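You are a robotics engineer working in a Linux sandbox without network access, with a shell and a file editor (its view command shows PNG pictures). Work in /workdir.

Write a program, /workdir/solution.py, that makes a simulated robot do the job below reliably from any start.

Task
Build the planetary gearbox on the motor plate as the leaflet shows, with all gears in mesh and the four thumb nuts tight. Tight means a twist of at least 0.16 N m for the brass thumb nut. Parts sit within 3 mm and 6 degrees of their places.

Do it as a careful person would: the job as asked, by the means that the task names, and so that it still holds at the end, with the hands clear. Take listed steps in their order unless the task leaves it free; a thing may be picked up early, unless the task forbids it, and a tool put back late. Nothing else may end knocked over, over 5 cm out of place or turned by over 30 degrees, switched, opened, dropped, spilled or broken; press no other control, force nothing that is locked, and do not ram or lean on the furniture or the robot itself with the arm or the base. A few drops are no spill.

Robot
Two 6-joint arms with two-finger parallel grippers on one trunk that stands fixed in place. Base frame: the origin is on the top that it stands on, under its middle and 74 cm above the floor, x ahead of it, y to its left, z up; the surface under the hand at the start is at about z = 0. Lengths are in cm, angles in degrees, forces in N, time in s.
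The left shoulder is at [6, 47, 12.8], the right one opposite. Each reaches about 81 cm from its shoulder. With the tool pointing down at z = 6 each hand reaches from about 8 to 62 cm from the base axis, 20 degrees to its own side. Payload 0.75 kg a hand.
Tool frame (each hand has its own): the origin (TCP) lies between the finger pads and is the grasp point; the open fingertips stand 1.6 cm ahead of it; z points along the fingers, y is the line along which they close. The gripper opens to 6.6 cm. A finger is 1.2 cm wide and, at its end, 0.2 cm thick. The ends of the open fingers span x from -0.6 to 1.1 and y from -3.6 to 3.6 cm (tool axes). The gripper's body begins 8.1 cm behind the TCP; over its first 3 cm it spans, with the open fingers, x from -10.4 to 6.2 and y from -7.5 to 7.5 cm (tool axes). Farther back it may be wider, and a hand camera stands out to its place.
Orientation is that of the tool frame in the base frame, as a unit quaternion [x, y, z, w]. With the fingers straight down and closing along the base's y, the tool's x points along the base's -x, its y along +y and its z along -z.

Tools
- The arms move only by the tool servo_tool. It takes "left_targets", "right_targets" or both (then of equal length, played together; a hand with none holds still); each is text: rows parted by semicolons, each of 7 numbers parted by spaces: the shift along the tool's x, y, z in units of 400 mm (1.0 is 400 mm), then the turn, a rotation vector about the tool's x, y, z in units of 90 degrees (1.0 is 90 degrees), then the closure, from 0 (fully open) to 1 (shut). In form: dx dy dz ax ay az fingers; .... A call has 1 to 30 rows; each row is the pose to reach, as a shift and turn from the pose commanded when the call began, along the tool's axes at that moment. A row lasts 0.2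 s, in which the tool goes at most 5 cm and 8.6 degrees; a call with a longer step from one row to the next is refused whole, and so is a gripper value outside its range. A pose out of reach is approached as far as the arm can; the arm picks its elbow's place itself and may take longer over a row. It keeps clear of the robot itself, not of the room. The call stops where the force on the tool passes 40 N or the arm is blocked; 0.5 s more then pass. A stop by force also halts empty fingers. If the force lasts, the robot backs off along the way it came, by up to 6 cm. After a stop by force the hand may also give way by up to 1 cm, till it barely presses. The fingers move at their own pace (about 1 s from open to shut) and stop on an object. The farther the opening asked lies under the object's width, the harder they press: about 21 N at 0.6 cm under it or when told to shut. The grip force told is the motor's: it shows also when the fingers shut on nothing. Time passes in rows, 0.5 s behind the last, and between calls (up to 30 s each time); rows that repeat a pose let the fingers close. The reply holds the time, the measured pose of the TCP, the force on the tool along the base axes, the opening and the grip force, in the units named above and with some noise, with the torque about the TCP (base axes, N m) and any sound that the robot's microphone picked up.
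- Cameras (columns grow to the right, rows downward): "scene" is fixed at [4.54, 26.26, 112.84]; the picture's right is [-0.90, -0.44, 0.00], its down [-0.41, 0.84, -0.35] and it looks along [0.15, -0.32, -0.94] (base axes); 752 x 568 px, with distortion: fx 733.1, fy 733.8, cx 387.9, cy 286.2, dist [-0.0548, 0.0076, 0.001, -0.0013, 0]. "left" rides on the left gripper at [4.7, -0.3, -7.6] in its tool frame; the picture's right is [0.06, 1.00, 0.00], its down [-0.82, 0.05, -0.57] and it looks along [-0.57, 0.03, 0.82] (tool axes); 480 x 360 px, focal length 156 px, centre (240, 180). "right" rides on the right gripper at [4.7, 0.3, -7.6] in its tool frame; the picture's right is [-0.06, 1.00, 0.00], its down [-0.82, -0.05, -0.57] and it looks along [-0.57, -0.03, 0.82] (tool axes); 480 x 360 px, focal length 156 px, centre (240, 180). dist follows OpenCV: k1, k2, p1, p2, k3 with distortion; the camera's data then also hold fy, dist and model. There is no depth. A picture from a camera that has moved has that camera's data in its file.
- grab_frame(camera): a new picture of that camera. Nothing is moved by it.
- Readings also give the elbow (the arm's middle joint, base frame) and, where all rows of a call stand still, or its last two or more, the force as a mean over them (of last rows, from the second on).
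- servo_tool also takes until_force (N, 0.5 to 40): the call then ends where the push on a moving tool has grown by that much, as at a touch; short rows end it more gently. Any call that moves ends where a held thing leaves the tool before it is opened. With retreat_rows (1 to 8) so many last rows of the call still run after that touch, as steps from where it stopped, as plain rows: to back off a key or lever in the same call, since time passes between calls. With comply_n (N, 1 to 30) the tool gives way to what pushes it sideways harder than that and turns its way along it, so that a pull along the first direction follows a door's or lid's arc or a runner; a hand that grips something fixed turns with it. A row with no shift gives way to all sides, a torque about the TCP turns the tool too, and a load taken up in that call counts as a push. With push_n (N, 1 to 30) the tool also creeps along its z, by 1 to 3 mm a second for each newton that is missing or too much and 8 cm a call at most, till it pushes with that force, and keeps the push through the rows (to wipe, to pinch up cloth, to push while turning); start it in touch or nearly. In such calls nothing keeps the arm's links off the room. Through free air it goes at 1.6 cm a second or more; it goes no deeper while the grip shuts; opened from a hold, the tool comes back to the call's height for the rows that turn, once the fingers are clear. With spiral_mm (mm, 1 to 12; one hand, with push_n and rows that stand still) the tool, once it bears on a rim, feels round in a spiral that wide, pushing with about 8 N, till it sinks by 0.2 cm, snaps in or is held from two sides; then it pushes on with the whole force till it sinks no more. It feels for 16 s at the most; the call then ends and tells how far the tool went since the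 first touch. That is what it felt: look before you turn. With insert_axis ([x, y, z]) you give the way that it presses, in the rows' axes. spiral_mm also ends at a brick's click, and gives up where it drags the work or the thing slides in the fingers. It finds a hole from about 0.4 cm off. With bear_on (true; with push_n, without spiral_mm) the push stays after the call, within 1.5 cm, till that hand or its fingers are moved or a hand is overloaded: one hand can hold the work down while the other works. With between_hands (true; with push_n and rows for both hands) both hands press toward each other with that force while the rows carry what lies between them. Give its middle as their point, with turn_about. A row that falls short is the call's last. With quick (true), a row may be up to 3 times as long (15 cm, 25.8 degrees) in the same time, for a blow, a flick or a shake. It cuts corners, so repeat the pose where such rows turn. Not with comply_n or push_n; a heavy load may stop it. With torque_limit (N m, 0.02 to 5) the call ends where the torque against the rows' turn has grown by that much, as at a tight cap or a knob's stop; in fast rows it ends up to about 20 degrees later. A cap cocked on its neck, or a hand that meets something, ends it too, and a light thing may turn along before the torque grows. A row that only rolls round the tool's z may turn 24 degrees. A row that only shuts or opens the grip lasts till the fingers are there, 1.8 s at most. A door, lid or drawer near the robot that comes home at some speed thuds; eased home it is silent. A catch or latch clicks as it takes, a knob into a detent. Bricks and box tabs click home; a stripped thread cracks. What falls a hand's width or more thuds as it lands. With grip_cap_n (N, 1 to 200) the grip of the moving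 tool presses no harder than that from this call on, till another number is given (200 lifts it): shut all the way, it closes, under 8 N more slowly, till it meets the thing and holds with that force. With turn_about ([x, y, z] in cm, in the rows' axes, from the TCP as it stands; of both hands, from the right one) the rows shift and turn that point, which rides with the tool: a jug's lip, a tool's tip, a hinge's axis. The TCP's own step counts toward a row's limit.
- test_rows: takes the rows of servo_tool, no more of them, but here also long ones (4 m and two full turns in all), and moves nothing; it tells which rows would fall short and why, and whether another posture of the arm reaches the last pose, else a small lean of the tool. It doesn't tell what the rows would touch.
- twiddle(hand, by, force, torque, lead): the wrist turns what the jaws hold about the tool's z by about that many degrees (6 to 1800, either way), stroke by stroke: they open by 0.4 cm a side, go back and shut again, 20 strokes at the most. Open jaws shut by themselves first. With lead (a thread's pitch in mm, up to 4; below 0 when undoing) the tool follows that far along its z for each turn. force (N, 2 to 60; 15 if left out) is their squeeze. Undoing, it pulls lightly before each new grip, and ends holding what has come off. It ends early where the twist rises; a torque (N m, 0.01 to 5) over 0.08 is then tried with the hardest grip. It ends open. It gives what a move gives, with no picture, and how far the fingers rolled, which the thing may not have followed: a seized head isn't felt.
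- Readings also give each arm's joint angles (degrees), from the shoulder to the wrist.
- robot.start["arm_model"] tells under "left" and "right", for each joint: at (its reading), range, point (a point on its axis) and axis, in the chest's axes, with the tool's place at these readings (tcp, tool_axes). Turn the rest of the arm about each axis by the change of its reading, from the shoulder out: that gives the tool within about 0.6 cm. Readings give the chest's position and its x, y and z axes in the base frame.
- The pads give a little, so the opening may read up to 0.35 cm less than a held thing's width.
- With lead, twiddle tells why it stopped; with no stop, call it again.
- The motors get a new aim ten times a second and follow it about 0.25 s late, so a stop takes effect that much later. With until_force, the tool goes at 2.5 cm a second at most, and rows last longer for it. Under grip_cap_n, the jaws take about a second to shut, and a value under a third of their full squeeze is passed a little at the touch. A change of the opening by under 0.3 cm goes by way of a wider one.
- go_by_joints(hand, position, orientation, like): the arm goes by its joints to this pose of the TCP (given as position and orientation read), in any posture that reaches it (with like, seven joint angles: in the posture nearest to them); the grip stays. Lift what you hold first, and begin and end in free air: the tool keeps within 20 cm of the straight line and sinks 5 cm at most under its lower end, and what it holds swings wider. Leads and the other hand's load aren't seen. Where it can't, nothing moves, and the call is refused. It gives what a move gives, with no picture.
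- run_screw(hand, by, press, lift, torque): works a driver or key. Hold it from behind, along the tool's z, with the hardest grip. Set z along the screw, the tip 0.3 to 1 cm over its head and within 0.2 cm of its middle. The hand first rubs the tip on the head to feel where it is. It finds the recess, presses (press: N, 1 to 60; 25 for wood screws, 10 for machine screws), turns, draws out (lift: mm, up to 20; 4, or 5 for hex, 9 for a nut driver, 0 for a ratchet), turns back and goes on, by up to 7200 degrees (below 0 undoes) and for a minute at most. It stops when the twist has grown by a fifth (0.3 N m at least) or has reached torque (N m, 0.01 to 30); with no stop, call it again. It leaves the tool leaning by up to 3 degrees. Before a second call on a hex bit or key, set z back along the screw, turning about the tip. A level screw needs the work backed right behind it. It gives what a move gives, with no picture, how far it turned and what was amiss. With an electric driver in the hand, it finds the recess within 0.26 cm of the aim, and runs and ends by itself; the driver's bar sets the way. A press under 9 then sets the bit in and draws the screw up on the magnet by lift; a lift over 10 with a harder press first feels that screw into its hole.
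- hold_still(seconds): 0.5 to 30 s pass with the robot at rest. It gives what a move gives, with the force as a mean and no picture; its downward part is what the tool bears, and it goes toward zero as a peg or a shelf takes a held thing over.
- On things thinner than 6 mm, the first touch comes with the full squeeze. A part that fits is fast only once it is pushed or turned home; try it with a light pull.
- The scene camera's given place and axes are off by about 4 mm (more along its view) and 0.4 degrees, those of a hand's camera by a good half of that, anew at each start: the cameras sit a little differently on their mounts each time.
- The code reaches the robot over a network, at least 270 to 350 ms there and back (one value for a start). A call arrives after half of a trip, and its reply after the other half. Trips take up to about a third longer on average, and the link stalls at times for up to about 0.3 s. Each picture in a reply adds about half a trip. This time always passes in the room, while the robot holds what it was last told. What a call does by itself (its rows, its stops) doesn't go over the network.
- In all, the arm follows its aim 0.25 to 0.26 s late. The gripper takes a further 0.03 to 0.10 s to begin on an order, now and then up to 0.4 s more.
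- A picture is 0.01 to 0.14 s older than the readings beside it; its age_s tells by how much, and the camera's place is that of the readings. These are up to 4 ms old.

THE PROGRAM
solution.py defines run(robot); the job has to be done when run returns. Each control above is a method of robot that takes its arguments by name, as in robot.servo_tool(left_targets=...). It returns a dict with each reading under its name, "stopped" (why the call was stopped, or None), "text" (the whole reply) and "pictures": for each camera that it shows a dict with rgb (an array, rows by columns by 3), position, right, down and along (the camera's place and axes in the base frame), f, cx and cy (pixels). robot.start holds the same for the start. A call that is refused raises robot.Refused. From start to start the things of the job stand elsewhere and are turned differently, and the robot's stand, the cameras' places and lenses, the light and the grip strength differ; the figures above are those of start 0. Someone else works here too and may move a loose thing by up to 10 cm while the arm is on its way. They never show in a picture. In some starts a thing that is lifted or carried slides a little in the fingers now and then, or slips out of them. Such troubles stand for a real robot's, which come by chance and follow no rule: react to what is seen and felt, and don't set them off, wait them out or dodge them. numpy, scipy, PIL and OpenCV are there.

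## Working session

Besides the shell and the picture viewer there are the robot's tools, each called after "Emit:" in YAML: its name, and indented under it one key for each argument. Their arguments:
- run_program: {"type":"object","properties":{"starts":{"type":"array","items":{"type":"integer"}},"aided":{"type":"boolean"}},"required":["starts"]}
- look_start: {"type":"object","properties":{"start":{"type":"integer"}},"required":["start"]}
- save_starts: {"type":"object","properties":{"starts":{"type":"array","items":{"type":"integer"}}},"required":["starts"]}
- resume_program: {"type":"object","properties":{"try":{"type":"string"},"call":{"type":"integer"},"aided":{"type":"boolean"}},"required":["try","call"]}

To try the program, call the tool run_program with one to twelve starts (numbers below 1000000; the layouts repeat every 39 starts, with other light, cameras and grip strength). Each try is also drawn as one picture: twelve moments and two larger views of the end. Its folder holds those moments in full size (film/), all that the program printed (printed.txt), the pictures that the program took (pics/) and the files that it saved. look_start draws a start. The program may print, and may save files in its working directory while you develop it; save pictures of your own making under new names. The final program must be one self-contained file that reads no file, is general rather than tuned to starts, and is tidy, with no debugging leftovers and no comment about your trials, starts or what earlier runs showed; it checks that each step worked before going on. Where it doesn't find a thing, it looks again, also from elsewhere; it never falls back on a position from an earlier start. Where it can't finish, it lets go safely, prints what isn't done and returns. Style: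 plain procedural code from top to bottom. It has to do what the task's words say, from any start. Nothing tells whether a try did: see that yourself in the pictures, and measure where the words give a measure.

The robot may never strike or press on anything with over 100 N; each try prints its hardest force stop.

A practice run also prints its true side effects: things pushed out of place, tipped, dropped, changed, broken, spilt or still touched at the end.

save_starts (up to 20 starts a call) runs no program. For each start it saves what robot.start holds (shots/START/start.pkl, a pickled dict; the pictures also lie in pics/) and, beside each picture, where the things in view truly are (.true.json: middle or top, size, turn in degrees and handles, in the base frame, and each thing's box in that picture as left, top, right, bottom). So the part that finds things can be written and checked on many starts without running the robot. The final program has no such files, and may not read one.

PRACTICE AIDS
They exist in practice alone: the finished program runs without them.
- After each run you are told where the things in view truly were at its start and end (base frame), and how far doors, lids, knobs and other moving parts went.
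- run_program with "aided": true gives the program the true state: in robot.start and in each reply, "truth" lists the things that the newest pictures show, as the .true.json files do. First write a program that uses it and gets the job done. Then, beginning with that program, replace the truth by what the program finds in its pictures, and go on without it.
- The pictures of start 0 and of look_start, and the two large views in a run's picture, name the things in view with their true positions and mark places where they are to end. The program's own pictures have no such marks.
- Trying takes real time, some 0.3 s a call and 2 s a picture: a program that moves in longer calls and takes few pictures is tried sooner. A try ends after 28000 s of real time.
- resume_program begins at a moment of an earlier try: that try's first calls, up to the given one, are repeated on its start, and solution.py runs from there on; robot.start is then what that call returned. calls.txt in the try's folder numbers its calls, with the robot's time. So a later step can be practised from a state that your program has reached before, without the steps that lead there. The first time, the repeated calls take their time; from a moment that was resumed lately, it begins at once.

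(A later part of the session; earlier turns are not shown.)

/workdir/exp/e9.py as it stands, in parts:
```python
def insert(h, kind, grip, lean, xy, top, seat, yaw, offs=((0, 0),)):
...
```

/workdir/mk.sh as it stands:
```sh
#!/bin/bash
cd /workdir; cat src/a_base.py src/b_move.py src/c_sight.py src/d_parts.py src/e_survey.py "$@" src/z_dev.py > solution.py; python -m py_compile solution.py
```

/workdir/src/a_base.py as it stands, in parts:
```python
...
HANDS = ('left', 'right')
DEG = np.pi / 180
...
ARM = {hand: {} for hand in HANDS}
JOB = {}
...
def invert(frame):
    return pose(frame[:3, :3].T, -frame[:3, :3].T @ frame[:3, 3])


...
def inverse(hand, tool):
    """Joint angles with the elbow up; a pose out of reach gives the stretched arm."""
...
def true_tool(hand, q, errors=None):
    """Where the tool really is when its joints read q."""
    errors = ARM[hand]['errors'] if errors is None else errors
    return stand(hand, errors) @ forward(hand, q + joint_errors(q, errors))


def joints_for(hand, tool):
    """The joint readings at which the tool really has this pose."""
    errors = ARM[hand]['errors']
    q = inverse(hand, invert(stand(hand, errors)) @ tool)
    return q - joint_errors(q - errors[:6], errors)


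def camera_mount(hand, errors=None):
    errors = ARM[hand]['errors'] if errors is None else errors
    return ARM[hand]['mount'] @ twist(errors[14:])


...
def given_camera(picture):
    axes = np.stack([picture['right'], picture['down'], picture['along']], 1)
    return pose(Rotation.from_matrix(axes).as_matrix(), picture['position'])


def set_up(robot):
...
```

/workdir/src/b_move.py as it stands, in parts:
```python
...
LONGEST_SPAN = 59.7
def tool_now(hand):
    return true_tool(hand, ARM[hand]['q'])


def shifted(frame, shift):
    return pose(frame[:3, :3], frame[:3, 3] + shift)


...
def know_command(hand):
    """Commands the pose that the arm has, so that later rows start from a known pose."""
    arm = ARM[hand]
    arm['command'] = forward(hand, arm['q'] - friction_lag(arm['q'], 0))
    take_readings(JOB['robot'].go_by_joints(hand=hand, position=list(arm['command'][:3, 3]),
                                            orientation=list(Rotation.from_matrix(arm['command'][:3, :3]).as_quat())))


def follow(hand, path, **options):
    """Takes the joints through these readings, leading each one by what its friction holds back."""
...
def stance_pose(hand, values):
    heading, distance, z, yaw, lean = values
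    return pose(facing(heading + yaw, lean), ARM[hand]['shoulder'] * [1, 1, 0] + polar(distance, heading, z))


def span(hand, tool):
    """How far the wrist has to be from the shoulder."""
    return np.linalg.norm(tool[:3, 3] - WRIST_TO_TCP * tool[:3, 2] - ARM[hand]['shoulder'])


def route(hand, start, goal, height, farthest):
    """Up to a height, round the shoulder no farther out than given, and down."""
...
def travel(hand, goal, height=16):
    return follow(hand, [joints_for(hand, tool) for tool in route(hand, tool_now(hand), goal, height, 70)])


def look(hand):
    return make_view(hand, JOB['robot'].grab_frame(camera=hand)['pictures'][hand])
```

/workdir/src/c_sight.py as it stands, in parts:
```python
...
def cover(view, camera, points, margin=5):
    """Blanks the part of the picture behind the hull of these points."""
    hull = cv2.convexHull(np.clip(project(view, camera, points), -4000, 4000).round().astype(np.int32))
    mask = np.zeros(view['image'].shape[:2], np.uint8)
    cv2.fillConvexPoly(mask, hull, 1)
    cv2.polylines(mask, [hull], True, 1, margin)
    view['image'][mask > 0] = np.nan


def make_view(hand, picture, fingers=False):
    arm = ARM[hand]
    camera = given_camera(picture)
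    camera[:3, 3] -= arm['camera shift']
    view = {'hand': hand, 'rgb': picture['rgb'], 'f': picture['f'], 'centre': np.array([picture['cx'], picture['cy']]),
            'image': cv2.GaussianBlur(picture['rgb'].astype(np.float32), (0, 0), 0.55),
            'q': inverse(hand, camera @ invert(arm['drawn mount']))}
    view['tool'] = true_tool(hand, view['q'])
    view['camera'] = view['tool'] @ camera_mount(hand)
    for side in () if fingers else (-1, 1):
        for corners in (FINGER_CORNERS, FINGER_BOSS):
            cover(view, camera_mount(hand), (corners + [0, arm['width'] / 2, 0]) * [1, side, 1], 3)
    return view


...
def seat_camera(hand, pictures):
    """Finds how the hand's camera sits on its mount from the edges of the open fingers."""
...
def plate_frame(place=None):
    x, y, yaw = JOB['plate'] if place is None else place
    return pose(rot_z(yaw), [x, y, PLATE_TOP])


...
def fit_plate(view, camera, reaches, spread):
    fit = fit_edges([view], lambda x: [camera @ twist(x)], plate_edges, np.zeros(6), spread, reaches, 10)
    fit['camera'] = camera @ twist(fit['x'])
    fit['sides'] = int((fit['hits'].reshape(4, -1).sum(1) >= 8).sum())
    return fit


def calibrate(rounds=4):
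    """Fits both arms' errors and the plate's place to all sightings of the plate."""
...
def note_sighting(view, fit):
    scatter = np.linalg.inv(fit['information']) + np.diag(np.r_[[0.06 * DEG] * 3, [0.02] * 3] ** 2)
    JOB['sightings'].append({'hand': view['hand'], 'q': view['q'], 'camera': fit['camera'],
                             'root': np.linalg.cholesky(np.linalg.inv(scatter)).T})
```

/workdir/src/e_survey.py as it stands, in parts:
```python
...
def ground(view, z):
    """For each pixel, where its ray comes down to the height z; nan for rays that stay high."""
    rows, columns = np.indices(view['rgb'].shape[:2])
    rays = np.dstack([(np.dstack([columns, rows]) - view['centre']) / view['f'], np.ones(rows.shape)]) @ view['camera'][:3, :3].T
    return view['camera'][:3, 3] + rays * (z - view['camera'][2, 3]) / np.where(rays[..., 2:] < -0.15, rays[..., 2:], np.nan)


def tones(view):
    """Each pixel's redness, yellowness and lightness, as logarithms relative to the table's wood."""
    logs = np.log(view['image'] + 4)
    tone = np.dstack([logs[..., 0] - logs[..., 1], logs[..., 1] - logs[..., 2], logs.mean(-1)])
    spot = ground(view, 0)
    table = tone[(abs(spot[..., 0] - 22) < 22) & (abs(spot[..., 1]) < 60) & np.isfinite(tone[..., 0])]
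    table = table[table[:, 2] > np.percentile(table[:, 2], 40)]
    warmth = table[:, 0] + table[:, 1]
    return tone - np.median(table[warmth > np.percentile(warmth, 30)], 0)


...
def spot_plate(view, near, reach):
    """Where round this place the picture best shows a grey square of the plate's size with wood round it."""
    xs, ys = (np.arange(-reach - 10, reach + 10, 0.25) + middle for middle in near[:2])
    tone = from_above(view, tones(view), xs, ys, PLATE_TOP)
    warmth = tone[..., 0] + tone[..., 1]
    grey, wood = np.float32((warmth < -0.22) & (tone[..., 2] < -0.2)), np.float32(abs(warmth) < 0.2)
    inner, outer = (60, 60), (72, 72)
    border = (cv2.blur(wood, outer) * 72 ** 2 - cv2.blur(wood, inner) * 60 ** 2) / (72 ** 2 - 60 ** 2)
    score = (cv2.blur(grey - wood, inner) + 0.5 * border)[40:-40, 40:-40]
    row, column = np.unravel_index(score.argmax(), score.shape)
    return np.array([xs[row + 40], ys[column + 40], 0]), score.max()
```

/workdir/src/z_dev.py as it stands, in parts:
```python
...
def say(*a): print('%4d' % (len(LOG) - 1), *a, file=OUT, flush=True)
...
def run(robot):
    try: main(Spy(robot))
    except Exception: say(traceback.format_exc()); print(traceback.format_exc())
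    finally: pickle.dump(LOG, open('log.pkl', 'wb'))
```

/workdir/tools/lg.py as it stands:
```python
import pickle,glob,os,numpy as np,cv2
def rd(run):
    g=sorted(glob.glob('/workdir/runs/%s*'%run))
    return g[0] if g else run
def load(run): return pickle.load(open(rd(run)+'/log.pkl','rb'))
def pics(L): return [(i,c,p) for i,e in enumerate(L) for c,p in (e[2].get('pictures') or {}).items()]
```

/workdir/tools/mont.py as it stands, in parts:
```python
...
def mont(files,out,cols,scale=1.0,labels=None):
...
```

Emit:
run_program:
  starts: [0,5,10,12,15,22,29,33]
  aided: true

```text
start 0: the program ran to its end; ended at 100 s after 53 calls; force stops 0; side effects: none; picture: runs/017_start0/film.png
truly, at the start (base frame, cm): sun gear middle [7.6, -20.9, 1.7], turned -109.0 degrees; planet bearing middle [49.7, -0.5, 0.6], turned -67.0 degrees; planet gear middle [16.9, 4.8, 1.2], turned -68.0 degrees; pin spacer middle [30.1, -26.7, 1.3], turned -9.0 degrees; planet bearing middle [44.4, -1.0, 0.6], turned 26.0 degrees; planet gear middle [40.8, 7.0, 1.2], turned -8.0 degrees; pin spacer middle [22.3, -1.1, 1.3], turned 153.0 degrees; planet bearing middle [58.1, -35.8, 0.6], turned -2.0 degrees; planet gear middle [32.0, -37.7, 1.2], turned -160.0 degrees; pin spacer middle [20.0, -15.5, 1.3], turned -156.0 degrees; planet bearing middle [49.0, -33.0, 0.6], turned -15.0 degrees; planet gear middle [49.1, -19.0, 1.2], turned -79.0 degrees; pin spacer middle [9.8, -12.2, 1.3], turned 152.0 degrees; ring gear middle [29.0, 16.6, 1.2], turned -91.0 degrees; cross brace middle [45.0, 18.4, 0.5], turned -42.0 degrees; brass thumb nut middle [21.1, -5.3, 0.9], turned -71.0 degrees
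truly, at the end (base frame, cm): sun gear middle [7.6, -20.9, 1.7], turned -109.0 degrees; planet bearing middle [49.7, -0.5, 0.6], turned -67.0 degrees; planet gear middle [16.9, 4.8, 1.2], turned -68.0 degrees; pin spacer middle [30.1, -26.7, 1.3], turned -9.0 degrees; planet bearing middle [44.4, -1.0, 0.6], turned 26.0 degrees; planet gear middle [40.8, 7.0, 1.2], turned -8.0 degrees; pin spacer middle [22.3, -1.1, 1.3], turned 153.0 degrees; planet bearing middle [58.1, -35.8, 0.6], turned -2.0 degrees; planet gear middle [32.0, -37.7, 1.2], turned -160.0 degrees; pin spacer middle [20.0, -15.5, 1.3], turned -156.0 degrees; planet bearing middle [49.0, -33.0, 0.6], turned -15.0 degrees; planet gear middle [49.1, -19.0, 1.2], turned -79.0 degrees; pin spacer middle [9.8, -12.2, 1.3], turned 152.0 degrees; ring gear middle [29.0, 16.6, 1.2], turned -91.0 degrees; cross brace middle [45.0, 18.4, 0.5], turned -42.0 degrees; brass thumb nut middle [21.1, -5.3, 0.9], turned -71.0 degrees

start 5: the program ran to its end; ended at 100 s after 53 calls; force stops 0; side effects: none; picture: runs/017_start5/film.png
truly, at the start (base frame, cm): sun gear middle [35.4, -18.3, 1.7], turned -172.0 degrees; planet gear middle [44.3, -36.1, 1.2], turned -99.0 degrees; pin spacer middle [25.4, -12.8, 1.3], turned -55.0 degrees; planet bearing middle [44.8, -27.5, 0.6], turned 134.0 degrees; planet gear middle [27.2, -22.3, 1.2], turned -1.0 degrees; pin spacer middle [36.7, -31.2, 1.3], turned 161.0 degrees; planet bearing middle [33.9, -35.9, 0.6], turned -59.0 degrees; planet gear middle [19.2, -12.5, 1.2], turned 118.0 degrees; pin spacer middle [48.8, -21.6, 1.3], turned 63.0 degrees; planet bearing middle [30.0, -29.7, 0.6], turned -64.0 degrees; planet gear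 middle [45.9, 2.5, 1.2], turned -118.0 degrees; pin spacer middle [47.0, -17.7, 1.3], turned 116.0 degrees; ring gear middle [22.5, 19.9, 1.2], turned -50.0 degrees; cross brace middle [39.4, 35.6, 0.5], turned -178.0 degrees; brass thumb nut middle [10.8, 33.4, 0.9], turned -144.0 degrees; brass thumb nut middle [16.6, -0.4, 0.9], turned -172.0 degrees
truly, at the end (base frame, cm): sun gear middle [35.4, -18.3, 1.7], turned -172.0 degrees; planet bearing middle [47.1, -11.3, 0.6], turned -115.0 degrees; planet gear middle [44.3, -36.1, 1.2], turned -99.0 degrees; pin spacer middle [25.4, -12.8, 1.3], turned -55.0 degrees; planet bearing middle [44.8, -27.5, 0.6], turned 134.0 degrees; planet gear middle [27.2, -22.3, 1.2], turned -1.0 degrees; pin spacer middle [36.7, -31.2, 1.3], turned 161.0 degrees; planet bearing middle [33.9, -35.9, 0.6], turned -59.0 degrees; planet gear middle [19.2, -12.5, 1.2], turned 118.0 degrees; pin spacer middle [48.8, -21.6, 1.3], turned 63.0 degrees; planet bearing middle [30.0, -29.7, 0.6], turned -64.0 degrees; planet gear middle [45.9, 2.5, 1.2], turned -118.0 degrees; ring gear middle [22.5, 19.9, 1.2], turned -50.0 degrees; cross brace middle [39.4, 35.6, 0.5], turned -178.0 degrees; brass thumb nut middle [10.8, 33.4, 0.9], turned -144.0 degrees; brass thumb nut middle [16.6, -0.4, 0.9], turned -172.0 degrees

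start 10: the program ran to its end; ended at 100 s after 52 calls; force stops 0; side effects: none; picture: runs/017_start10/film.png
truly, at the start (base frame, cm): sun gear middle [40.5, -35.1, 1.7], turned -33.0 degrees; planet bearing middle [14.2, -29.6, 0.6], turned -120.0 degrees; planet gear middle [17.1, -10.8, 1.2], turned -86.0 degrees; pin spacer middle [15.7, -33.7, 1.3], turned -37.0 degrees; planet bearing middle [19.2, -3.2, 0.6], turned -26.0 degrees; planet gear middle [25.8, -46.2, 1.2], turned -175.0 degrees; pin spacer middle [47.1, -38.2, 1.3], turned -157.0 degrees; planet bearing middle [34.2, -44.8, 0.6], turned 106.0 degrees; planet gear middle [39.6, -26.9, 1.2], turned -129.0 degrees; pin spacer middle [31.8, -35.6, 1.3], turned -6.0 degrees; planet bearing middle [23.1, -23.0, 0.6], turned 139.0 degrees; planet gear middle [48.7, -16.9, 1.2], turned 52.0 degrees; pin spacer middle [31.0, -23.2, 1.3], turned -132.0 degrees; ring gear middle [52.5, 24.9, 1.2], turned -173.0 degrees; cross brace middle [35.6, 7.5, 0.5], turned 75.0 degrees; brass thumb nut middle [25.7, 4.4, 0.9], turned -145.0 degrees
truly, at the end (base frame, cm): sun gear middle [40.5, -35.1, 1.7], turned -33.0 degrees; planet bearing middle [14.2, -29.6, 0.6], turned -120.0 degrees; planet gear middle [17.1, -10.8, 1.2], turned -86.0 degrees; pin spacer middle [15.7, -33.7, 1.3], turned -37.0 degrees; planet bearing middle [19.2, -3.2, 0.6], turned -26.0 degrees; planet gear middle [25.8, -46.2, 1.2], turned -175.0 degrees; pin spacer middle [47.1, -38.2, 1.3], turned -157.0 degrees; planet bearing middle [34.2, -44.8, 0.6], turned 106.0 degrees; planet gear middle [39.6, -26.9, 1.2], turned -129.0 degrees; pin spacer middle [31.8, -35.6, 1.3], turned -6.0 degrees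; planet bearing middle [23.1, -23.0, 0.6], turned 139.0 degrees; planet gear middle [48.7, -16.9, 1.2], turned 52.0 degrees; pin spacer middle [31.0, -23.2, 1.3], turned -132.0 degrees; ring gear middle [52.5, 24.9, 1.2], turned -173.0 degrees; cross brace middle [35.6, 7.5, 0.5], turned 75.0 degrees; brass thumb nut middle [25.7, 4.4, 0.9], turned -145.0 degrees

start 12: the program ran to its end; ended at 63 s after 36 calls; force stops 0; side effects: gearbox leaflet is still touched; picture: runs/017_start12/film.png
truly, at the start (base frame, cm): sun gear middle [45.7, -13.7, 1.7], turned 161.0 degrees; planet bearing middle [19.7, -4.5, 0.6], turned -104.0 degrees; planet gear middle [36.1, -50.4, 1.2], turned 20.0 degrees; pin spacer middle [50.3, -43.9, 1.3], turned -97.0 degrees; planet bearing middle [47.5, -21.6, 0.6], turned 112.0 degrees; planet gear middle [46.7, -32.2, 1.2], turned -27.0 degrees; pin spacer middle [27.4, -23.6, 1.3], turned -156.0 degrees; planet bearing middle [20.0, -13.8, 0.6], turned -68.0 degrees; planet gear middle [41.7, 5.8, 1.2], turned -158.0 degrees; pin spacer middle [39.4, -20.8, 1.3], turned -167.0 degrees; planet bearing middle [21.1, -32.4, 0.6], turned 5.0 degrees; planet gear middle [38.0, -27.2, 1.2], turned -179.0 degrees; pin spacer middle [36.3, -34.1, 1.3], turned 85.0 degrees; ring gear middle [15.3, 6.3, 1.2], turned 175.0 degrees; cross brace middle [35.9, 20.1, 0.5], turned 61.0 degrees; brass thumb nut middle [12.5, 26.6, 0.9], turned -95.0 degrees
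truly, at the end (base frame, cm): sun gear middle [45.7, -13.7, 1.7], turned 161.0 degrees; planet bearing middle [19.7, -4.5, 0.6], turned -104.0 degrees; planet gear middle [36.1, -50.4, 1.2], turned 20.0 degrees; pin spacer middle [50.3, -43.9, 1.3], turned -97.0 degrees; planet bearing middle [47.5, -21.6, 0.6], turned 112.0 degrees; planet gear middle [46.7, -32.2, 1.2], turned -27.0 degrees; pin spacer middle [27.4, -23.6, 1.3], turned -156.0 degrees; planet bearing middle [20.0, -13.8, 0.6], turned -68.0 degrees; planet gear middle [41.7, 5.8, 1.2], turned -158.0 degrees; pin spacer middle [39.4, -20.8, 1.3], turned -167.0 degrees; planet bearing middle [21.1, -32.4, 0.6], turned 5.0 degrees; planet gear middle [38.0, -27.2, 1.2], turned -179.0 degrees; pin spacer middle [36.3, -34.1, 1.3], turned 85.0 degrees; ring gear middle [15.3, 6.3, 1.2], turned 175.0 degrees; cross brace middle [35.9, 20.1, 0.5], turned 61.0 degrees; brass thumb nut middle [12.5, 26.6, 0.9], turned -95.0 degrees
Traceback (most recent call last):
  File "solution.py", line 660, in run
    try: main(Spy(robot))
         ~~~~^^^^^^^^^^^^
  File "solution.py", line 630, in main
    learn(hand)
    ~~~~~^^^^^^
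  File "solution.py", line 615, in learn
    place, score = spot_plate(view, JOB['plate'], 8)
                   ~~~~~~~~~~^^^^^^^^^^^^^^^^^^^^^^^
  File "solution.py", line 591, in spot_plate
    tone = from_above(view, tones(view), xs, ys, PLATE_TOP)
                            ~~~~~^^^^^^
  File "solution.py", line 577, in tones
    table = table[table[:, 2] > np.percentile(table[:, 2], 40)]
                                ~~~~~~~~~~~~~^^^^^^^^^^^^^^^^^
IndexError: index -1 is out of bounds for axis 0 with size 0

start 15: the program ran to its end; ended at 95 s after 53 calls; force stops 0; side effects: none; picture: runs/017_start15/film.png
truly, at the start (base frame, cm): sun gear middle [40.3, -14.5, 1.7], turned 46.0 degrees; planet bearing middle [47.8, 15.8, 0.6], turned 72.0 degrees; planet gear middle [6.2, 17.1, 1.2], turned 147.0 degrees; pin spacer middle [37.4, -2.1, 1.3], turned 108.0 degrees; planet bearing middle [48.3, 21.3, 0.6], turned -110.0 degrees; planet gear middle [17.7, 23.9, 1.2], turned 33.0 degrees; pin spacer middle [41.7, -1.7, 1.3], turned 142.0 degrees; planet bearing middle [17.3, -6.5, 0.6], turned 27.0 degrees; planet gear middle [17.7, 13.9, 1.2], turned 120.0 degrees; pin spacer middle [39.6, 14.5, 1.3], turned -17.0 degrees; planet bearing middle [45.0, 41.5, 0.6], turned 39.0 degrees; planet gear middle [57.4, -0.3, 1.2], turned 50.0 degrees; pin spacer middle [45.3, 29.2, 1.3], turned -132.0 degrees; ring gear middle [29.5, 51.5, 1.2], turned -78.0 degrees; cross brace middle [38.6, 69.9, 0.5], turned -136.0 degrees; brass thumb nut middle [15.8, 35.4, 0.9], turned -140.0 degrees
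truly, at the end (base frame, cm): sun gear middle [40.3, -14.5, 1.7], turned 46.0 degrees; planet bearing middle [47.8, 15.8, 0.6], turned 72.0 degrees; planet gear middle [6.2, 17.1, 1.2], turned 147.0 degrees; pin spacer middle [37.4, -2.1, 1.3], turned 108.0 degrees; planet bearing middle [48.3, 21.3, 0.6], turned -110.0 degrees; planet gear middle [17.7, 23.9, 1.2], turned 33.0 degrees; pin spacer middle [41.7, -1.7, 1.3], turned 142.0 degrees; planet bearing middle [17.3, -6.5, 0.6], turned 27.0 degrees; planet gear middle [17.7, 13.9, 1.2], turned 120.0 degrees; pin spacer middle [39.6, 14.5, 1.3], turned -17.0 degrees; planet bearing middle [45.0, 41.5, 0.6], turned 39.0 degrees; planet gear middle [57.4, -0.3, 1.2], turned 50.0 degrees; pin spacer middle [45.3, 29.2, 1.3], turned -132.0 degrees; ring gear middle [29.5, 51.5, 1.2], turned -78.0 degrees; cross brace middle [38.6, 69.9, 0.5], turned -136.0 degrees; brass thumb nut middle [15.8, 35.4, 0.9], turned -140.0 degrees

start 22: the program ran to its end; ended at 96 s after 53 calls; force stops 0; side effects: none; picture: runs/017_start22/film.png
truly, at the start (base frame, cm): sun gear middle [50.8, -4.5, 1.7], turned -57.0 degrees; planet bearing middle [49.2, -12.3, 0.6], turned -172.0 degrees; planet gear middle [21.4, 10.2, 1.2], turned 97.0 degrees; pin spacer middle [15.4, 5.4, 1.3], turned -146.0 degrees; planet bearing middle [33.2, -11.6, 0.6], turned 113.0 degrees; planet gear middle [42.6, -1.8, 1.2], turned 71.0 degrees; pin spacer middle [33.8, -6.8, 1.3], turned -136.0 degrees; planet bearing middle [40.8, -8.5, 0.6], turned 48.0 degrees; planet gear middle [40.3, -23.7, 1.2], turned 72.0 degrees; pin spacer middle [43.4, 5.0, 1.3], turned -103.0 degrees; planet bearing middle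 [15.0, 11.1, 0.6], turned 136.0 degrees; planet gear middle [34.8, 1.0, 1.2], turned 106.0 degrees; pin spacer middle [24.3, -7.7, 1.3], turned 143.0 degrees; ring gear middle [11.7, 28.5, 1.2], turned 148.0 degrees; cross brace middle [34.5, 37.5, 0.5], turned 15.0 degrees; brass thumb nut middle [25.3, 45.5, 0.9], turned -117.0 degrees
truly, at the end (base frame, cm): sun gear middle [50.8, -4.5, 1.7], turned -57.0 degrees; planet bearing middle [49.2, -12.3, 0.6], turned -172.0 degrees; planet gear middle [21.4, 10.2, 1.2], turned 97.0 degrees; pin spacer middle [15.4, 5.4, 1.3], turned -146.0 degrees; planet bearing middle [33.2, -11.6, 0.6], turned 113.0 degrees; planet gear middle [42.6, -1.8, 1.2], turned 71.0 degrees; pin spacer middle [33.8, -6.8, 1.3], turned -136.0 degrees; planet bearing middle [40.8, -8.5, 0.6], turned 48.0 degrees; planet gear middle [40.3, -23.7, 1.2], turned 72.0 degrees; pin spacer middle [43.4, 5.0, 1.3], turned -103.0 degrees; planet bearing middle [15.0, 11.1, 0.6], turned 136.0 degrees; planet gear middle [34.8, 1.0, 1.2], turned 106.0 degrees; pin spacer middle [24.3, -7.7, 1.3], turned 143.0 degrees; ring gear middle [11.7, 28.5, 1.2], turned 148.0 degrees; cross brace middle [34.5, 37.5, 0.5], turned 15.0 degrees; brass thumb nut middle [16.5, 56.7, 0.9], turned -37.0 degrees

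start 29: the program ran to its end; ended at 22 s after 13 calls; force stops 0; side effects: none; picture: runs/017_start29/film.png
truly, at the start (base frame, cm): sun gear middle [14.1, -23.5, 1.7], turned 65.0 degrees; planet bearing middle [19.4, -19.5, 0.6], turned 177.0 degrees; planet gear middle [46.8, -29.8, 1.2], turned 97.0 degrees; pin spacer middle [32.9, -44.6, 1.3], turned 0.0 degrees; planet bearing middle [9.7, -12.8, 0.6], turned -53.0 degrees; planet gear middle [43.2, -39.4, 1.2], turned 102.0 degrees; pin spacer middle [38.9, -33.9, 1.3], turned -32.0 degrees; planet bearing middle [18.9, -43.9, 0.6], turned -166.0 degrees; planet gear middle [22.1, -36.2, 1.2], turned -170.0 degrees; pin spacer middle [29.9, -24.5, 1.3], turned -21.0 degrees; planet bearing middle [46.8, -3.3, 0.6], turned 136.0 degrees; planet gear middle [30.7, -39.0, 1.2], turned -77.0 degrees; pin spacer middle [38.6, -29.1, 1.3], turned -116.0 degrees; ring gear middle [16.7, 27.0, 1.2], turned 0.0 degrees; cross brace middle [34.3, 20.3, 0.5], turned -64.0 degrees; brass thumb nut middle [14.2, 1.3, 0.9], turned -87.0 degrees
truly, at the end (base frame, cm): sun gear middle [14.1, -23.5, 1.7], turned 65.0 degrees; planet bearing middle [19.4, -19.5, 0.6], turned 177.0 degrees; planet gear middle [46.8, -29.8, 1.2], turned 97.0 degrees; pin spacer middle [32.9, -44.6, 1.3], turned 0.0 degrees; planet bearing middle [9.7, -12.8, 0.6], turned -53.0 degrees; planet gear middle [43.2, -39.4, 1.2], turned 102.0 degrees; pin spacer middle [38.9, -33.9, 1.3], turned -32.0 degrees; planet bearing middle [18.9, -43.9, 0.6], turned -166.0 degrees; planet gear middle [22.1, -36.2, 1.2], turned -170.0 degrees; pin spacer middle [29.9, -24.5, 1.3], turned -21.0 degrees; planet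 bearing middle [46.8, -3.3, 0.6], turned 136.0 degrees; planet gear middle [30.7, -39.0, 1.2], turned -77.0 degrees; pin spacer middle [38.6, -29.1, 1.3], turned -116.0 degrees; ring gear middle [16.7, 27.0, 1.2], turned 0.0 degrees; cross brace middle [34.3, 20.3, 0.5], turned -64.0 degrees; brass thumb nut middle [14.2, 1.3, 0.9], turned -87.0 degrees
Traceback (most recent call last):
  File "solution.py", line 660, in run
    try: main(Spy(robot))
         ~~~~^^^^^^^^^^^^
  File "solution.py", line 630, in main
    learn(hand)
    ~~~~~^^^^^^
  File "solution.py", line 615, in learn
    place, score = spot_plate(view, JOB['plate'], 8)
                   ~~~~~~~~~~^^^^^^^^^^^^^^^^^^^^^^^
  File "solution.py", line 591, in spot_plate
    tone = from_above(view, tones(view), xs, ys, PLATE_TOP)
                            ~~~~~^^^^^^
  File "solution.py", line 577, in tones
    table = table[table[:, 2] > np.percentile(table[:, 2], 40)]
                                ~~~~~~~~~~~~~^^^^^^^^^^^^^^^^^
IndexError: index -1 is out of bounds for axis 0 with size 0

start 33: the program ran to its end; ended at 97 s after 53 calls; force stops 0; side effects: none; picture: runs/017_start33/film.png
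truly, at the start (base frame, cm): sun gear middle [8.4, -9.5, 1.7], turned 151.0 degrees; planet bearing middle [33.3, 3.2, 0.6], turned 57.0 degrees; planet gear middle [29.4, -5.1, 1.2], turned 176.0 degrees; pin spacer middle [21.6, -18.3, 1.3], turned 114.0 degrees; planet bearing middle [47.6, 16.7, 0.6], turned -92.0 degrees; planet gear middle [16.2, 15.6, 1.2], turned 2.0 degrees; pin spacer middle [42.4, -26.2, 1.3], turned -80.0 degrees; planet bearing middle [50.0, 4.1, 0.6], turned -101.0 degrees; planet gear middle [42.7, -1.2, 1.2], turned -42.0 degrees; pin spacer middle [9.7, 17.5, 1.3], turned -143.0 degrees; planet bearing middle [35.3, -8.1, 0.6], turned 32.0 degrees; planet gear middle [35.9, -20.7, 1.2], turned 70.0 degrees; pin spacer middle [46.8, -15.3, 1.3], turned 30.0 degrees; ring gear middle [38.7, 33.3, 1.2], turned -93.0 degrees; cross brace middle [34.9, 57.5, 0.5], turned 138.0 degrees; brass thumb nut middle [14.6, 21.6, 0.9], turned -107.0 degrees
truly, at the end (base frame, cm): sun gear middle [8.4, -9.5, 1.7], turned 151.0 degrees; planet bearing middle [33.3, 3.2, 0.6], turned 57.0 degrees; planet gear middle [29.4, -5.1, 1.2], turned 176.0 degrees; pin spacer middle [21.6, -18.3, 1.3], turned 114.0 degrees; planet bearing middle [47.6, 16.7, 0.6], turned -92.0 degrees; planet gear middle [16.2, 15.6, 1.2], turned 2.0 degrees; pin spacer middle [42.4, -26.2, 1.3], turned -80.0 degrees; planet bearing middle [50.0, 4.1, 0.6], turned -101.0 degrees; planet gear middle [42.7, -1.2, 1.2], turned -42.0 degrees; pin spacer middle [9.7, 17.5, 1.3], turned -143.0 degrees; planet bearing middle [35.3, -8.1, 0.6], turned 32.0 degrees; planet gear middle [35.9, -20.7, 1.2], turned 70.0 degrees; pin spacer middle [46.8, -15.3, 1.3], turned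 30.0 degrees; ring gear middle [38.7, 33.3, 1.2], turned -93.0 degrees; cross brace middle [34.9, 57.5, 0.5], turned 138.0 degrees; brass thumb nut middle [14.6, 21.6, 0.9], turned -107.0 degrees
```

```bash
cd /workdir; for d in runs/017*; do echo $d; cat $d/trace.txt | cut -c1-200; done
```

```text
runs/017_start0
   0 seat True
   1 seat True
   5 guess [32.25 -4.    0.  ] 0.7304672
   7 left plate [32.75 -4.5   0.  ] 1.2 [-0.9   0.86  4.1  -0.74 -0.6  -0.22] 4 1.0
   9 left plate [33.79 -4.72  0.  ] 1.18 [ 0.1  -1.19  1.61  0.28  0.15  0.11] 4 0.95
  12 left plate [33.83 -4.6   0.  ] 1.17 [-0.32 -1.09  1.34  0.1  -0.32 -0.19] 4 0.98
  14 left plate [33.85 -4.53  0.  ] 1.21 [-0.19 -0.41  0.98  0.2  -0.28 -0.23] 4 0.76
  16 left plate [33.91 -4.45  0.  ] 1.31 [ 4.06  4.59  0.31 -2.59  2.81  0.39] 4 0.7
  16 left [-0.76  0.18 -0.01  3.11 -0.75  2.99] [33.93 -4.73 -0.  ]
  31 right plate [32.68 -4.98  0.  ] 1.1 [-0.99 -2.08  1.52  1.02 -0.29 -0.06] 4 0.98
  33 right plate [33.9  -4.53  0.  ] 1.24 [ 0.44 -0.02 -0.22 -0.05  0.36  0.13] 4 0.97
  36 right plate [33.78 -4.73  0.  ] 1.21 [-0.52  0.29 -0.52  0.24 -0.09  0.04] 4 0.99
  38 right plate [33.83 -4.71  0.  ] 1.22 [-0.09  0.54 -0.36 -0.19  0.19  0.26] 4 0.92
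  40 right plate [33.85 -4.94  0.  ] 1.35 [ 0.54  0.48 -0.38 -0.23  0.37 -0.03] 4 0.76
  40 right [ 0.43  0.17  0.02 -1.42 -1.1   2.8 ] [33.78 -4.95  0.  ]
  53 [33.78 -4.95  0.  ]
runs/017_start10
   0 seat True
   1 seat True
   5 guess [33.75 -8.    0.  ] 0.59517676
   7 left plate [33.75 -9.    0.  ] 1.14 [-0.35  0.44  0.82 -0.59 -0.01 -0.24] 4 0.73
   9 left plate [34.37 -9.28  0.  ] 1.09 [ 1.48 -2.17 -0.2   0.82  0.59  0.24] 4 0.96
  11 left plate [33.79 -9.77  0.  ] 1.09 [-0.39 -0.57  0.89  0.24 -0.32 -0.05] 4 0.74
  13 left plate [33.73 -9.75  0.  ] 1.19 [ 0.04 -0.67  0.56  0.21 -0.05 -0.25] 4 0.68
  15 left plate [34.25 -9.57  0.  ] 1.32 [ 5.67  5.1   0.99 -3.18  4.54  0.25] 4 0.7
  15 left [ 0.54 -0.31  0.14 -1.39 -1.21  1.71] [ 34.02 -10.1   -0.  ]
  30 right plate [ 34.02 -10.6    0.  ] 1.23 [-1.64  1.69  0.93 -0.69 -0.39 -0.1 ] 4 0.99
  32 right plate [34.39 -9.76  0.  ] 1.18 [-0.05 -0.15 -0.16 -0.18  0.17  0.08] 4 0.99
  35 right plate [34.1  -9.89  0.  ] 1.22 [-0.19 -0.17 -0.44  0.41  0.06  0.1 ] 4 0.99
  37 right plate [34.01 -9.82  0.  ] 1.21 [-0.01  0.4   0.29 -0.02  0.18  0.2 ] 4 0.94
  39 right plate [ 34.14 -10.01   0.  ] 1.35 [ 0.33  0.08 -0.42 -0.15  0.37  0.01] 4 0.86
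  39 right [-0.84 -0.13  0.27  1.77 -1.47 -1.04] [34.07 -9.96 -0.  ]
  52 [34.07 -9.96 -0.  ]
runs/017_start12
   0 seat True
   1 seat True
   5 guess [ 64.   -17.75   0.  ] 0.5802525
   7 left plate [ 62.75 -15.5    0.  ] 0.32 [ 1.75  1.41 -3.14  0.59 -0.41 -3.39] 4 0.3
   9 left plate [ 68.5 -10.    0. ] 0.36 [-0.06 -4.23 -1.71  2.37 -0.41 -0.42] 3 0.44
  11 left plate [ 68.75 -10.     0.  ] 0.12 [-1.41  0.68  1.16  0.37 -0.31 -0.59] 1 0.27
  13 left plate [ 67.5 -10.    0. ] 0.42 [-1.41 -0.07 -1.88 -0.09 -0.91  0.4 ] 3 0.52
  15 left plate [ 66.25 -12.     0.  ] -0.1 [-3.98 -1.9  -6.17 -1.36 -2.47  1.47] 3 0.34
  15 left [0. 0. 0. 0. 0. 0.] [ 64.   -17.75   0.  ]
  30 right plate [ 68.25 -19.25   0.  ] 0.63 [ 1.54 -3.03  1.89  0.84  1.64 -1.51] 3 0.35
  32 right plate [ 60.5 -12.    0. ] 0.34 [-0.23 -1.23 -1.53  1.16  0.09  1.78] 2 0.21
  34 right plate [ 71.75 -25.75   0.  ] 0.85 [ 0.55  1.03  0.84 -0.35 -0.03 -2.59] 3 0.28
  36 Traceback (most recent call last):
  File "solution.py", line 660, in run
    try: main(Spy(robot))
         ~~~~^^^^^^^^^^^^
  File "solution.py", line 630, in main
    learn(hand)
    ~~~~~^^^^^^
  File "solution.py", line 615, in learn
    place, score = spot_plate(view, JOB['plate'], 8)
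                   ~~~~~~~~~~^^^^^^^^^^^^^^^^^^^^^^^
  File "solution.py", line 591, in spot_plate
    tone = from_above(view, tones(view), xs, ys, PLATE_TOP)
                            ~~~~~^^^^^^
  File "solution.py", line 577, in tones
    table = table[table[:, 2] > np.percentile(table[:, 2], 40)]
                                ~~~~~~~~~~~~~^^^^^^^^^^^^^^^^^
    return _quantile_unchecked(
        a, q, axis, out, overwrite_input, method, keepdims, weights)
    return _ureduce(a,
                    func=_quantile_ureduce_func,
    ...<5 lines>...
                    overwrite_input=overwrite_input,
                    method=method)
    r = func(a, **kwargs)
    result = _quantile(arr,
                       quantiles=q,
    ...<2 lines>...
                       out=out,
                       weights=wgt)
    slices_having_nans = np.isnan(arr[-1, ...])
                                  ~~~^^^^^^^^^
IndexError: index -1 is out of bounds for axis 0 with size 0

runs/017_start15
   0 seat True
   1 seat True
   5 guess [34. 30.  0.] 0.57328284
   7 left plate [34.  30.5  0. ] 1.28 [ 0.41 -1.35 -0.45  0.96  0.07  0.11] 4 0.96
   9 left plate [33.37 29.35  0.  ] 1.18 [-0.19 -0.08  0.81 -0.24 -0.08 -0.12] 4 0.99
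  12 left plate [33.33 30.14  0.  ] 1.28 [-0.18  0.11 -0.28  0.19 -0.28 -0.16] 4 0.99
  14 left plate [33.33 29.83  0.  ] 1.25 [-0.02  0.15  0.15  0.    0.15  0.13] 4 0.95
  16 left plate [33.25 29.87  0.  ] 1.27 [ 0.16  0.01 -0.32  0.07  0.06 -0.04] 4 0.85
  16 left [ 0.22 -0.06  0.2  -1.05  0.5   0.75] [33.23 29.83 -0.  ]
  32 right plate [33.23 24.83  0.  ] 0.71 [ 3.88 -7.78 -0.25  5.64  2.24  0.05] 4 0.72
  34 right plate [34.   26.93  0.  ] 0.51 [ 3.45  2.17  4.71 -1.73  3.4   3.6 ] 3 0.67
  36 right plate [31.88 31.89  0.  ] 0.41 [ 1.04 -0.29  1.8   0.05  0.09 -0.02] 1 0.63
  38 right plate [30.88 31.14  0.  ] 0.95 [ 0.44 -0.54  3.04 -0.15  0.73 -2.22] 4 0.65
  40 right plate [33.75 34.78  0.  ] 1.16 [2.38 0.23 4.44 1.22 2.15 0.43] 4 0.65
  40 right [ 0.73  0.39  1.42  3.27 -5.99  1.88] [33.17 29.53 -0.  ]
  53 [33.17 29.53 -0.  ]
runs/017_start22
   0 seat True
   1 seat True
   5 guess [33.75 21.75  0.  ] 0.81179297
   7 left plate [33.75 20.75  0.  ] 1.12 [-1.01 -2.64  1.38  0.93 -0.34 -0.26] 4 1.0
   9 left plate [33.76 19.9   0.  ] 1.14 [-0.07 -1.35  2.07  0.24  0.17  0.11] 4 0.99
  12 left plate [33.68 20.22  0.  ] 1.18 [ 0.03 -1.08  1.11  0.18 -0.25 -0.19] 4 0.94
  14 left plate [33.7  19.97  0.  ] 1.17 [ 0.15 -1.01  1.28  0.25  0.1  -0.06] 4 0.94
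  16 left plate [34.14 20.39  0.  ] 1.32 [ 0.41 -0.17  0.44  0.58  0.04 -0.19] 4 0.85
  16 left [ 0.52  0.08 -0.22 -1.14 -0.73  3.02] [33.94 19.88  0.  ]
  32 right plate [34.94 18.63  0.  ] 1.11 [10.29  0.35 -4.31  0.57  5.65  1.53] 4 0.65
  34 right plate [33.17 19.43  0.  ] 0.71 [-4.68  3.83  1.64 -2.47 -1.35 -2.38] 4 0.69
  36 right plate [33.86 20.19  0.  ] 0.99 [0.59 0.04 0.41 0.07 0.23 0.01] 4 0.71
  38 right plate [34.1  20.21  0.  ] 1.28 [-0.37  0.24  0.3  -0.18 -0.09  0.29] 4 0.74
  40 right plate [33.21 19.5   0.  ] 1.23 [ 0.24  0.71 -0.63 -0.59 -0.36 -0.7 ] 4 0.7
  40 right [-1.34 -0.51  0.34  3.65 -0.04 -4.01] [33.67 20.   -0.  ]
  53 [33.67 20.   -0.  ]
runs/017_start29
   0 seat True
   1 seat True
   5 guess [64.75 12.5   0.  ] 0.60386366
   7 left plate [72.5 11.   0. ] 0.66 [ 6.48  2.77 -1.77  0.33 -1.18  0.16] 1 0.24
   9 left plate [72.5 17.   0. ] 0.57 [ 3.46  0.61  0.83  0.17 -0.95 -0.01] 1 0.27
  11 left plate [72.5  20.25  0.  ] 0.39 [ 0.  0.  0. -0. -0.  0.] 0 0.0
  13 Traceback (most recent call last):
  File "solution.py", line 660, in run
    try: main(Spy(robot))
         ~~~~^^^^^^^^^^^^
  File "solution.py", line 630, in main
    learn(hand)
    ~~~~~^^^^^^
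  File "solution.py", line 615, in learn
    place, score = spot_plate(view, JOB['plate'], 8)
                   ~~~~~~~~~~^^^^^^^^^^^^^^^^^^^^^^^
  File "solution.py", line 591, in spot_plate
    tone = from_above(view, tones(view), xs, ys, PLATE_TOP)
                            ~~~~~^^^^^^
  File "solution.py", line 577, in tones
    table = table[table[:, 2] > np.percentile(table[:, 2], 40)]
                                ~~~~~~~~~~~~~^^^^^^^^^^^^^^^^^
    return _quantile_unchecked(
        a, q, axis, out, overwrite_input, method, keepdims, weights)
    return _ureduce(a,
                    func=_quantile_ureduce_func,
    ...<5 lines>...
                    overwrite_input=overwrite_input,
                    method=method)
    r = func(a, **kwargs)
    result = _quantile(arr,
                       quantiles=q,
    ...<2 lines>...
                       out=out,
                       weights=wgt)
    slices_having_nans = np.isnan(arr[-1, ...])
                                  ~~~^^^^^^^^^
IndexError: index -1 is out of bounds for axis 0 with size 0

runs/017_start33
   0 seat True
   1 seat True
   5 guess [33.75 16.    0.  ] 1.1627021
   7 left plate [33.5  15.25  0.  ] 1.18 [-0.33 -1.17  1.05  0.23 -0.24 -0.05] 4 0.99
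   9 left plate [33.71 15.03  0.  ] 1.22 [ 0.31 -1.12  0.92  0.33  0.24  0.18] 4 0.99
  12 left plate [33.91 14.95  0.  ] 1.22 [-0.05 -0.19  0.08  0.28 -0.08 -0.06] 4 0.99
  14 left plate [33.92 15.18  0.  ] 1.2 [-0.1  -0.39  0.34  0.45 -0.04  0.02] 4 0.89
  16 left plate [33.91 15.23  0.  ] 1.27 [ 0.24 -0.1   0.19  0.36  0.12 -0.02] 4 0.8
  16 left [ 0.34  0.02  0.15 -0.54 -0.41  1.76] [33.66 14.98  0.  ]
  32 right plate [34.41 15.48  0.  ] 1.2 [-1.3  -2.84 -6.94  2.23  0.01  2.66] 4 0.55
  34 right plate [34.16 15.23  0.  ] 0.91 [ 0.1   2.95 -1.37 -1.19 -0.18 -0.26] 4 0.71
  36 right plate [33.1  14.79  0.  ] 1.02 [-0.58  0.32 -0.1   0.1  -0.26 -0.08] 4 0.82
  38 right plate [33.61 15.09  0.  ] 1.23 [-0.15  0.55 -0.02 -0.32  0.1   0.29] 4 0.7
  40 right plate [33.36 14.62  0.  ] 1.26 [ 0.29  0.22 -0.27 -0.32  0.05 -0.36] 4 0.68
  40 right [-0.5  -0.12  0.2   0.91  0.88 -3.03] [33.38 14.89 -0.  ]
  53 [33.38 14.89 -0.  ]
runs/017_start5
   0 seat True
   1 seat True
   5 guess [32.5 -0.5  0. ] 1.0686238
   7 left plate [32.5  -0.75  0.  ] 1.26 [ 0.86  2.14  5.35 -1.18  0.02  0.53] 4 0.99
   9 left plate [33.47  0.43  0.  ] 1.25 [-0.21 -1.17  1.7   0.26  0.05  0.05] 4 0.99
  12 left plate [33.58  0.61  0.  ] 1.22 [-0.02 -0.65  1.2  -0.09 -0.19 -0.15] 4 0.96
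  14 left plate [33.58  0.64  0.  ] 1.23 [ 0.07 -0.7   0.63  0.39 -0.07 -0.13] 4 0.96
  16 left plate [33.77  0.55  0.  ] 1.36 [ 0.   -0.31  0.83  0.47 -0.07  0.04] 4 0.79
  16 left [-0.99  0.76  0.1   4.36  0.62  2.09] [33.57  0.32  0.01]
  31 right plate [32.57  1.07  0.  ] 1.26 [ 0.95 -2.04 -1.58  1.07  0.47  0.33] 4 0.98
  33 right plate [33.19 -0.06  0.  ] 1.25 [ 0.13  0.3  -0.05 -0.18 -0.04 -0.08] 4 0.95
  36 right plate [33.02  0.11  0.  ] 1.22 [-0.28 -0.03 -0.52  0.31  0.03  0.04] 4 0.99
  38 right plate [33.07 -0.12  0.  ] 1.26 [-0.12  0.5  -0.29 -0.35  0.05  0.15] 4 0.9
  40 right plate [33.06 -0.1   0.  ] 1.35 [ 0.22  0.25 -0.34 -0.14  0.25  0.03] 4 0.76
  40 right [ 0.77  0.44 -0.11 -2.86  1.27  0.19] [33.09 -0.1   0.  ]
  53 [33.09 -0.1   0.  ]
```

```bash
cd /workdir; sed -i 's/; print(traceback.format_exc())/; print("crashed")/' src/z_dev.py; rm -f view/a.png; python - <<'EOF'
import sys;sys.path.insert(0,'tools')
from lg import *; from mont import mont
out=[];lab=[]
for s,i in ((12,5),(29,5),(0,5),(0,16),(15,32),(15,36),(22,32),(33,32),(15,40)):
    L=load('017_start%d'%s); p=list(L[i][2]['pictures'].values())[0]; out.append(p['rgb'][...,::-1].copy()); lab.append('%d/%d'%(s,i))
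mont(out,'view/a.png',3,1,lab)
EOF
```

```text
(no output)
```

View /workdir/view/a.png

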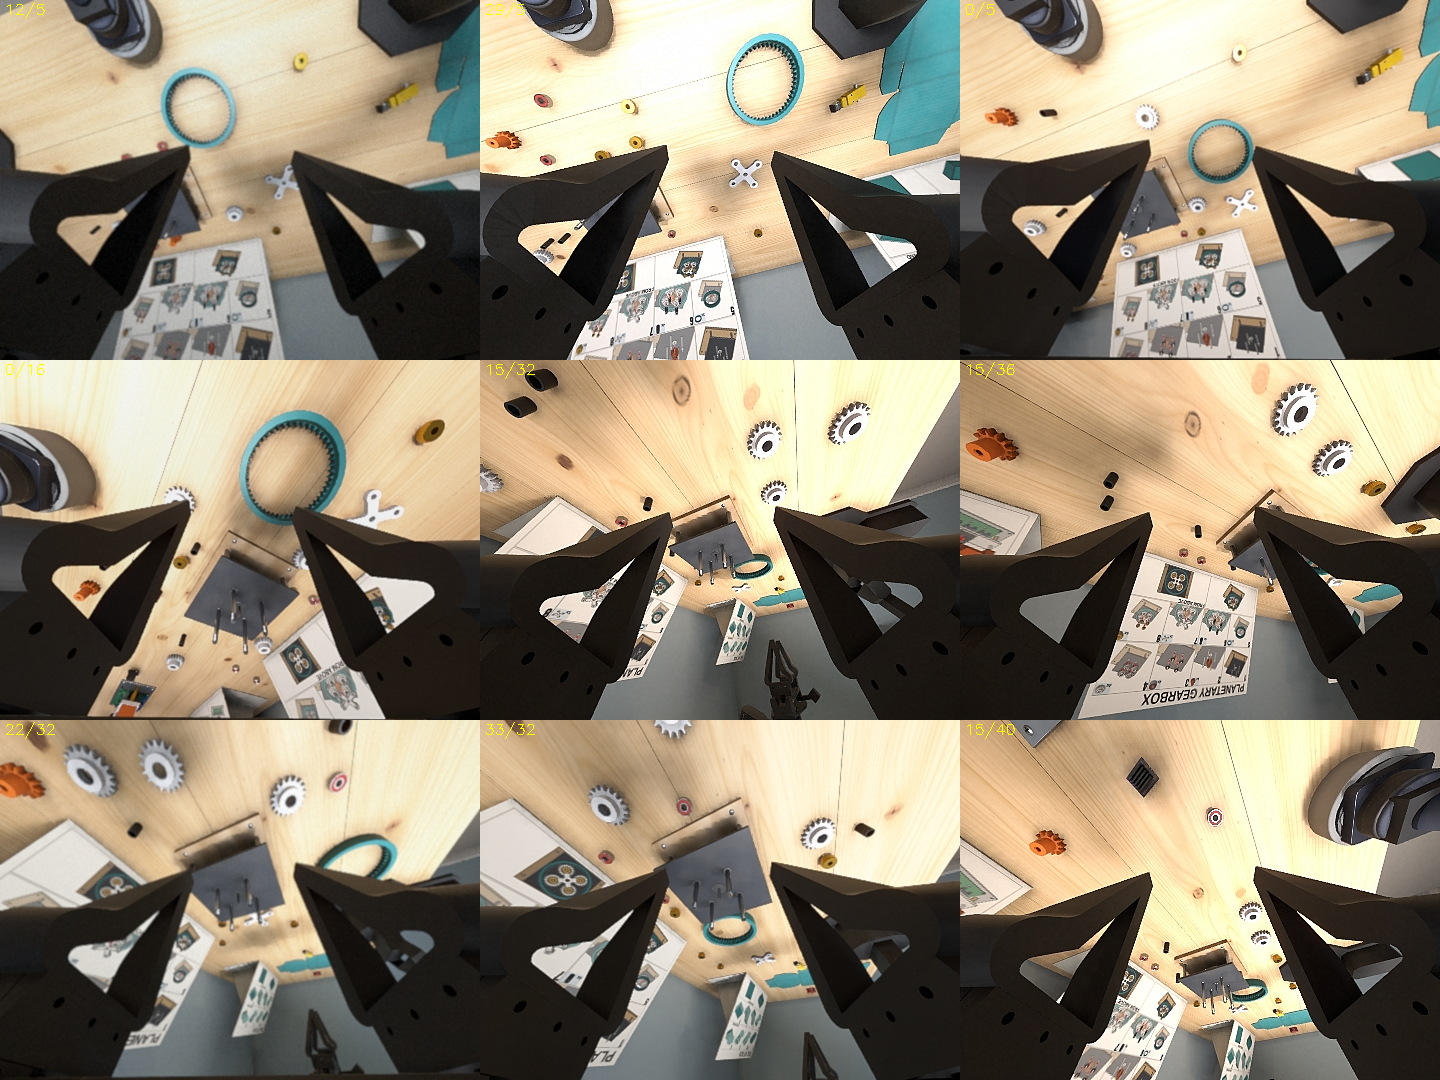

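```bash
cd /workdir; python - <<'EOF'
s=open('src/e_survey.py').read()
s=s.replace("""    table = table[table[:, 2] > np.percentile(table[:, 2], 40)]
""","""    if len(table) < 500:
        return tone * np.nan
    table = table[table[:, 2] >= np.percentile(table[:, 2], 40)]
""").replace("table[warmth > np","table[warmth >= np")
s=s.replace("xs, ys = (np.arange(-reach - 10, reach + 10, 0.25) + middle for middle in near[:2])","xs, ys = (np.arange(-half - 10, half + 10, 0.25) + middle for middle, half in zip(near, reach))")
open('src/e_survey.py','w').write(s)
s=open('src/c_sight.py').read()
s=s.replace('''def make_view(hand, picture, fingers=False):
    arm = ARM[hand]
    camera = given_camera(picture)
    camera[:3, 3] -= arm['camera shift']
    view = {'hand': hand, 'rgb': picture['rgb'], 'f': picture['f'], 'centre': np.array([picture['cx'], picture['cy']]),
            'image': cv2.GaussianBlur(picture['rgb'].astype(np.float32), (0, 0), 0.55),
            'q': inverse(hand, camera @ invert(arm['drawn mount']))}
    view['tool'] = true_tool(hand, view['q'])
    view['camera'] = view['tool'] @ camera_mount(hand)
''','''def plain_view(picture):
    return {'image': cv2.GaussianBlur(picture['rgb'].astype(np.float32), (0, 0), 0.55), 'camera': given_camera(picture),
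            'f': picture['f'], 'centre': np.array([picture['cx'], picture['cy']])}


def place_view(view):
    """Puts a hand camera's view where the arm's errors, as known by now, say it was taken."""
    view['tool'] = true_tool(view['hand'], view['q'])
    view['camera'] = view['tool'] @ camera_mount(view['hand'])
    return view


def make_view(hand, picture, fingers=False):
    arm, view = ARM[hand], plain_view(picture)
    view.update(hand=hand, q=inverse(hand, shifted(view['camera'], -arm['camera shift']) @ invert(arm['drawn mount'])))
    place_view(view)
''')
open('src/c_sight.py','w').write(s)
s=open('src/e_survey.py').read().replace("view['rgb'].shape","view['image'].shape");open('src/e_survey.py','w').write(s)
EOF
cat > exp/e11.py <<'EOF'
WIDE = np.r_[[.08] * 3, [1.5] * 3]
def side(hand): return 1 if hand == 'left' else -1
def park(hand):
    goal = stance_pose(hand, [side(hand) * 5 * DEG, 22, 24, 0, 0])
    follow(hand, [joints_for(hand, tool) for tool in route(hand, tool_now(hand), goal, 24, 30)])
def plate_viewpoint(hand, back, z, yaw, lean):
    offset = JOB['plate'][:2] - ARM[hand]['shoulder'][:2]
    heading, distance = np.arctan2(offset[1], offset[0]), np.hypot(*offset)
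    for short in np.arange(0, 40, 0.5):
        far = min(short / 10, 1)
        slant = np.clip(np.arctan2(back + short + 7, z + 6 * far) - 20 * DEG, lean * DEG, 40 * DEG)
        tool = stance_pose(hand, [heading, distance - back - short, z + 6 * far, yaw * (1 - 0.6 * far) * DEG, slant])
        if span(hand, tool) < LONGEST_SPAN - 0.7:
            return tool
def learn(hand):
    for k, values in enumerate(((0, 19, 0, 0), (1, 16, 70, 0), (1, 16, -70, 0), (3, 16, 0, 20), (12, 24, 0, 0))):
        travel(hand, plate_viewpoint(hand, *values), 17)
        view = look(hand)
        place, score = spot_plate(view, JOB['plate'], (8, 8))
        fit = fit_plate(view, invert(plate_frame(place)) @ view['camera'], (12, 8, 4, 2, 2), WIDE * (1 if k == 0 else .5))
        say(hand, 'plate', place, round(float(score), 2), fit['x'] * [57, 57, 57, 1, 1, 1], fit['sides'], round(fit['share'], 2))
        if fit['sides'] >= 3 and fit['share'] > .6: note_sighting(view, fit); calibrate()
    say(hand, ARM[hand]['errors'][:6] / DEG, JOB['plate'])
def main(robot):
    set_up(robot)
    for hand in HANDS:
        seat_camera(hand, [robot.start['pictures'][hand]])
        know_command(hand); park(hand)
    views = []
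    for hand in HANDS:
        for heading, distance in ((30, 19), (-20, 19), (-70, 19), (-85, 46), (-45, 46), (-5, 46), (35, 46)):
            travel(hand, stance_pose(hand, [side(hand) * heading * DEG, distance, 29, 0, 10 * DEG]), 29); views.append(look(hand))
        park(hand)
    scene = plain_view(robot.grab_frame(camera='scene')['pictures']['scene'])
    guesses = [spot_plate(view, [30, 5], (17, 45)) for view in [scene] + views]
    say([(g[0][:2].tolist(), round(float(g[1]), 2)) for g in guesses if g[1] > .7], guesses[0])
    JOB['plate'] = JOB['plate guess'] = max(guesses, key=lambda g: g[1])[0]
    for hand in HANDS:
        learn(hand); park(hand)
    look('left')
EOF
./mk.sh exp/e11.py
```

```text
(no output)
```

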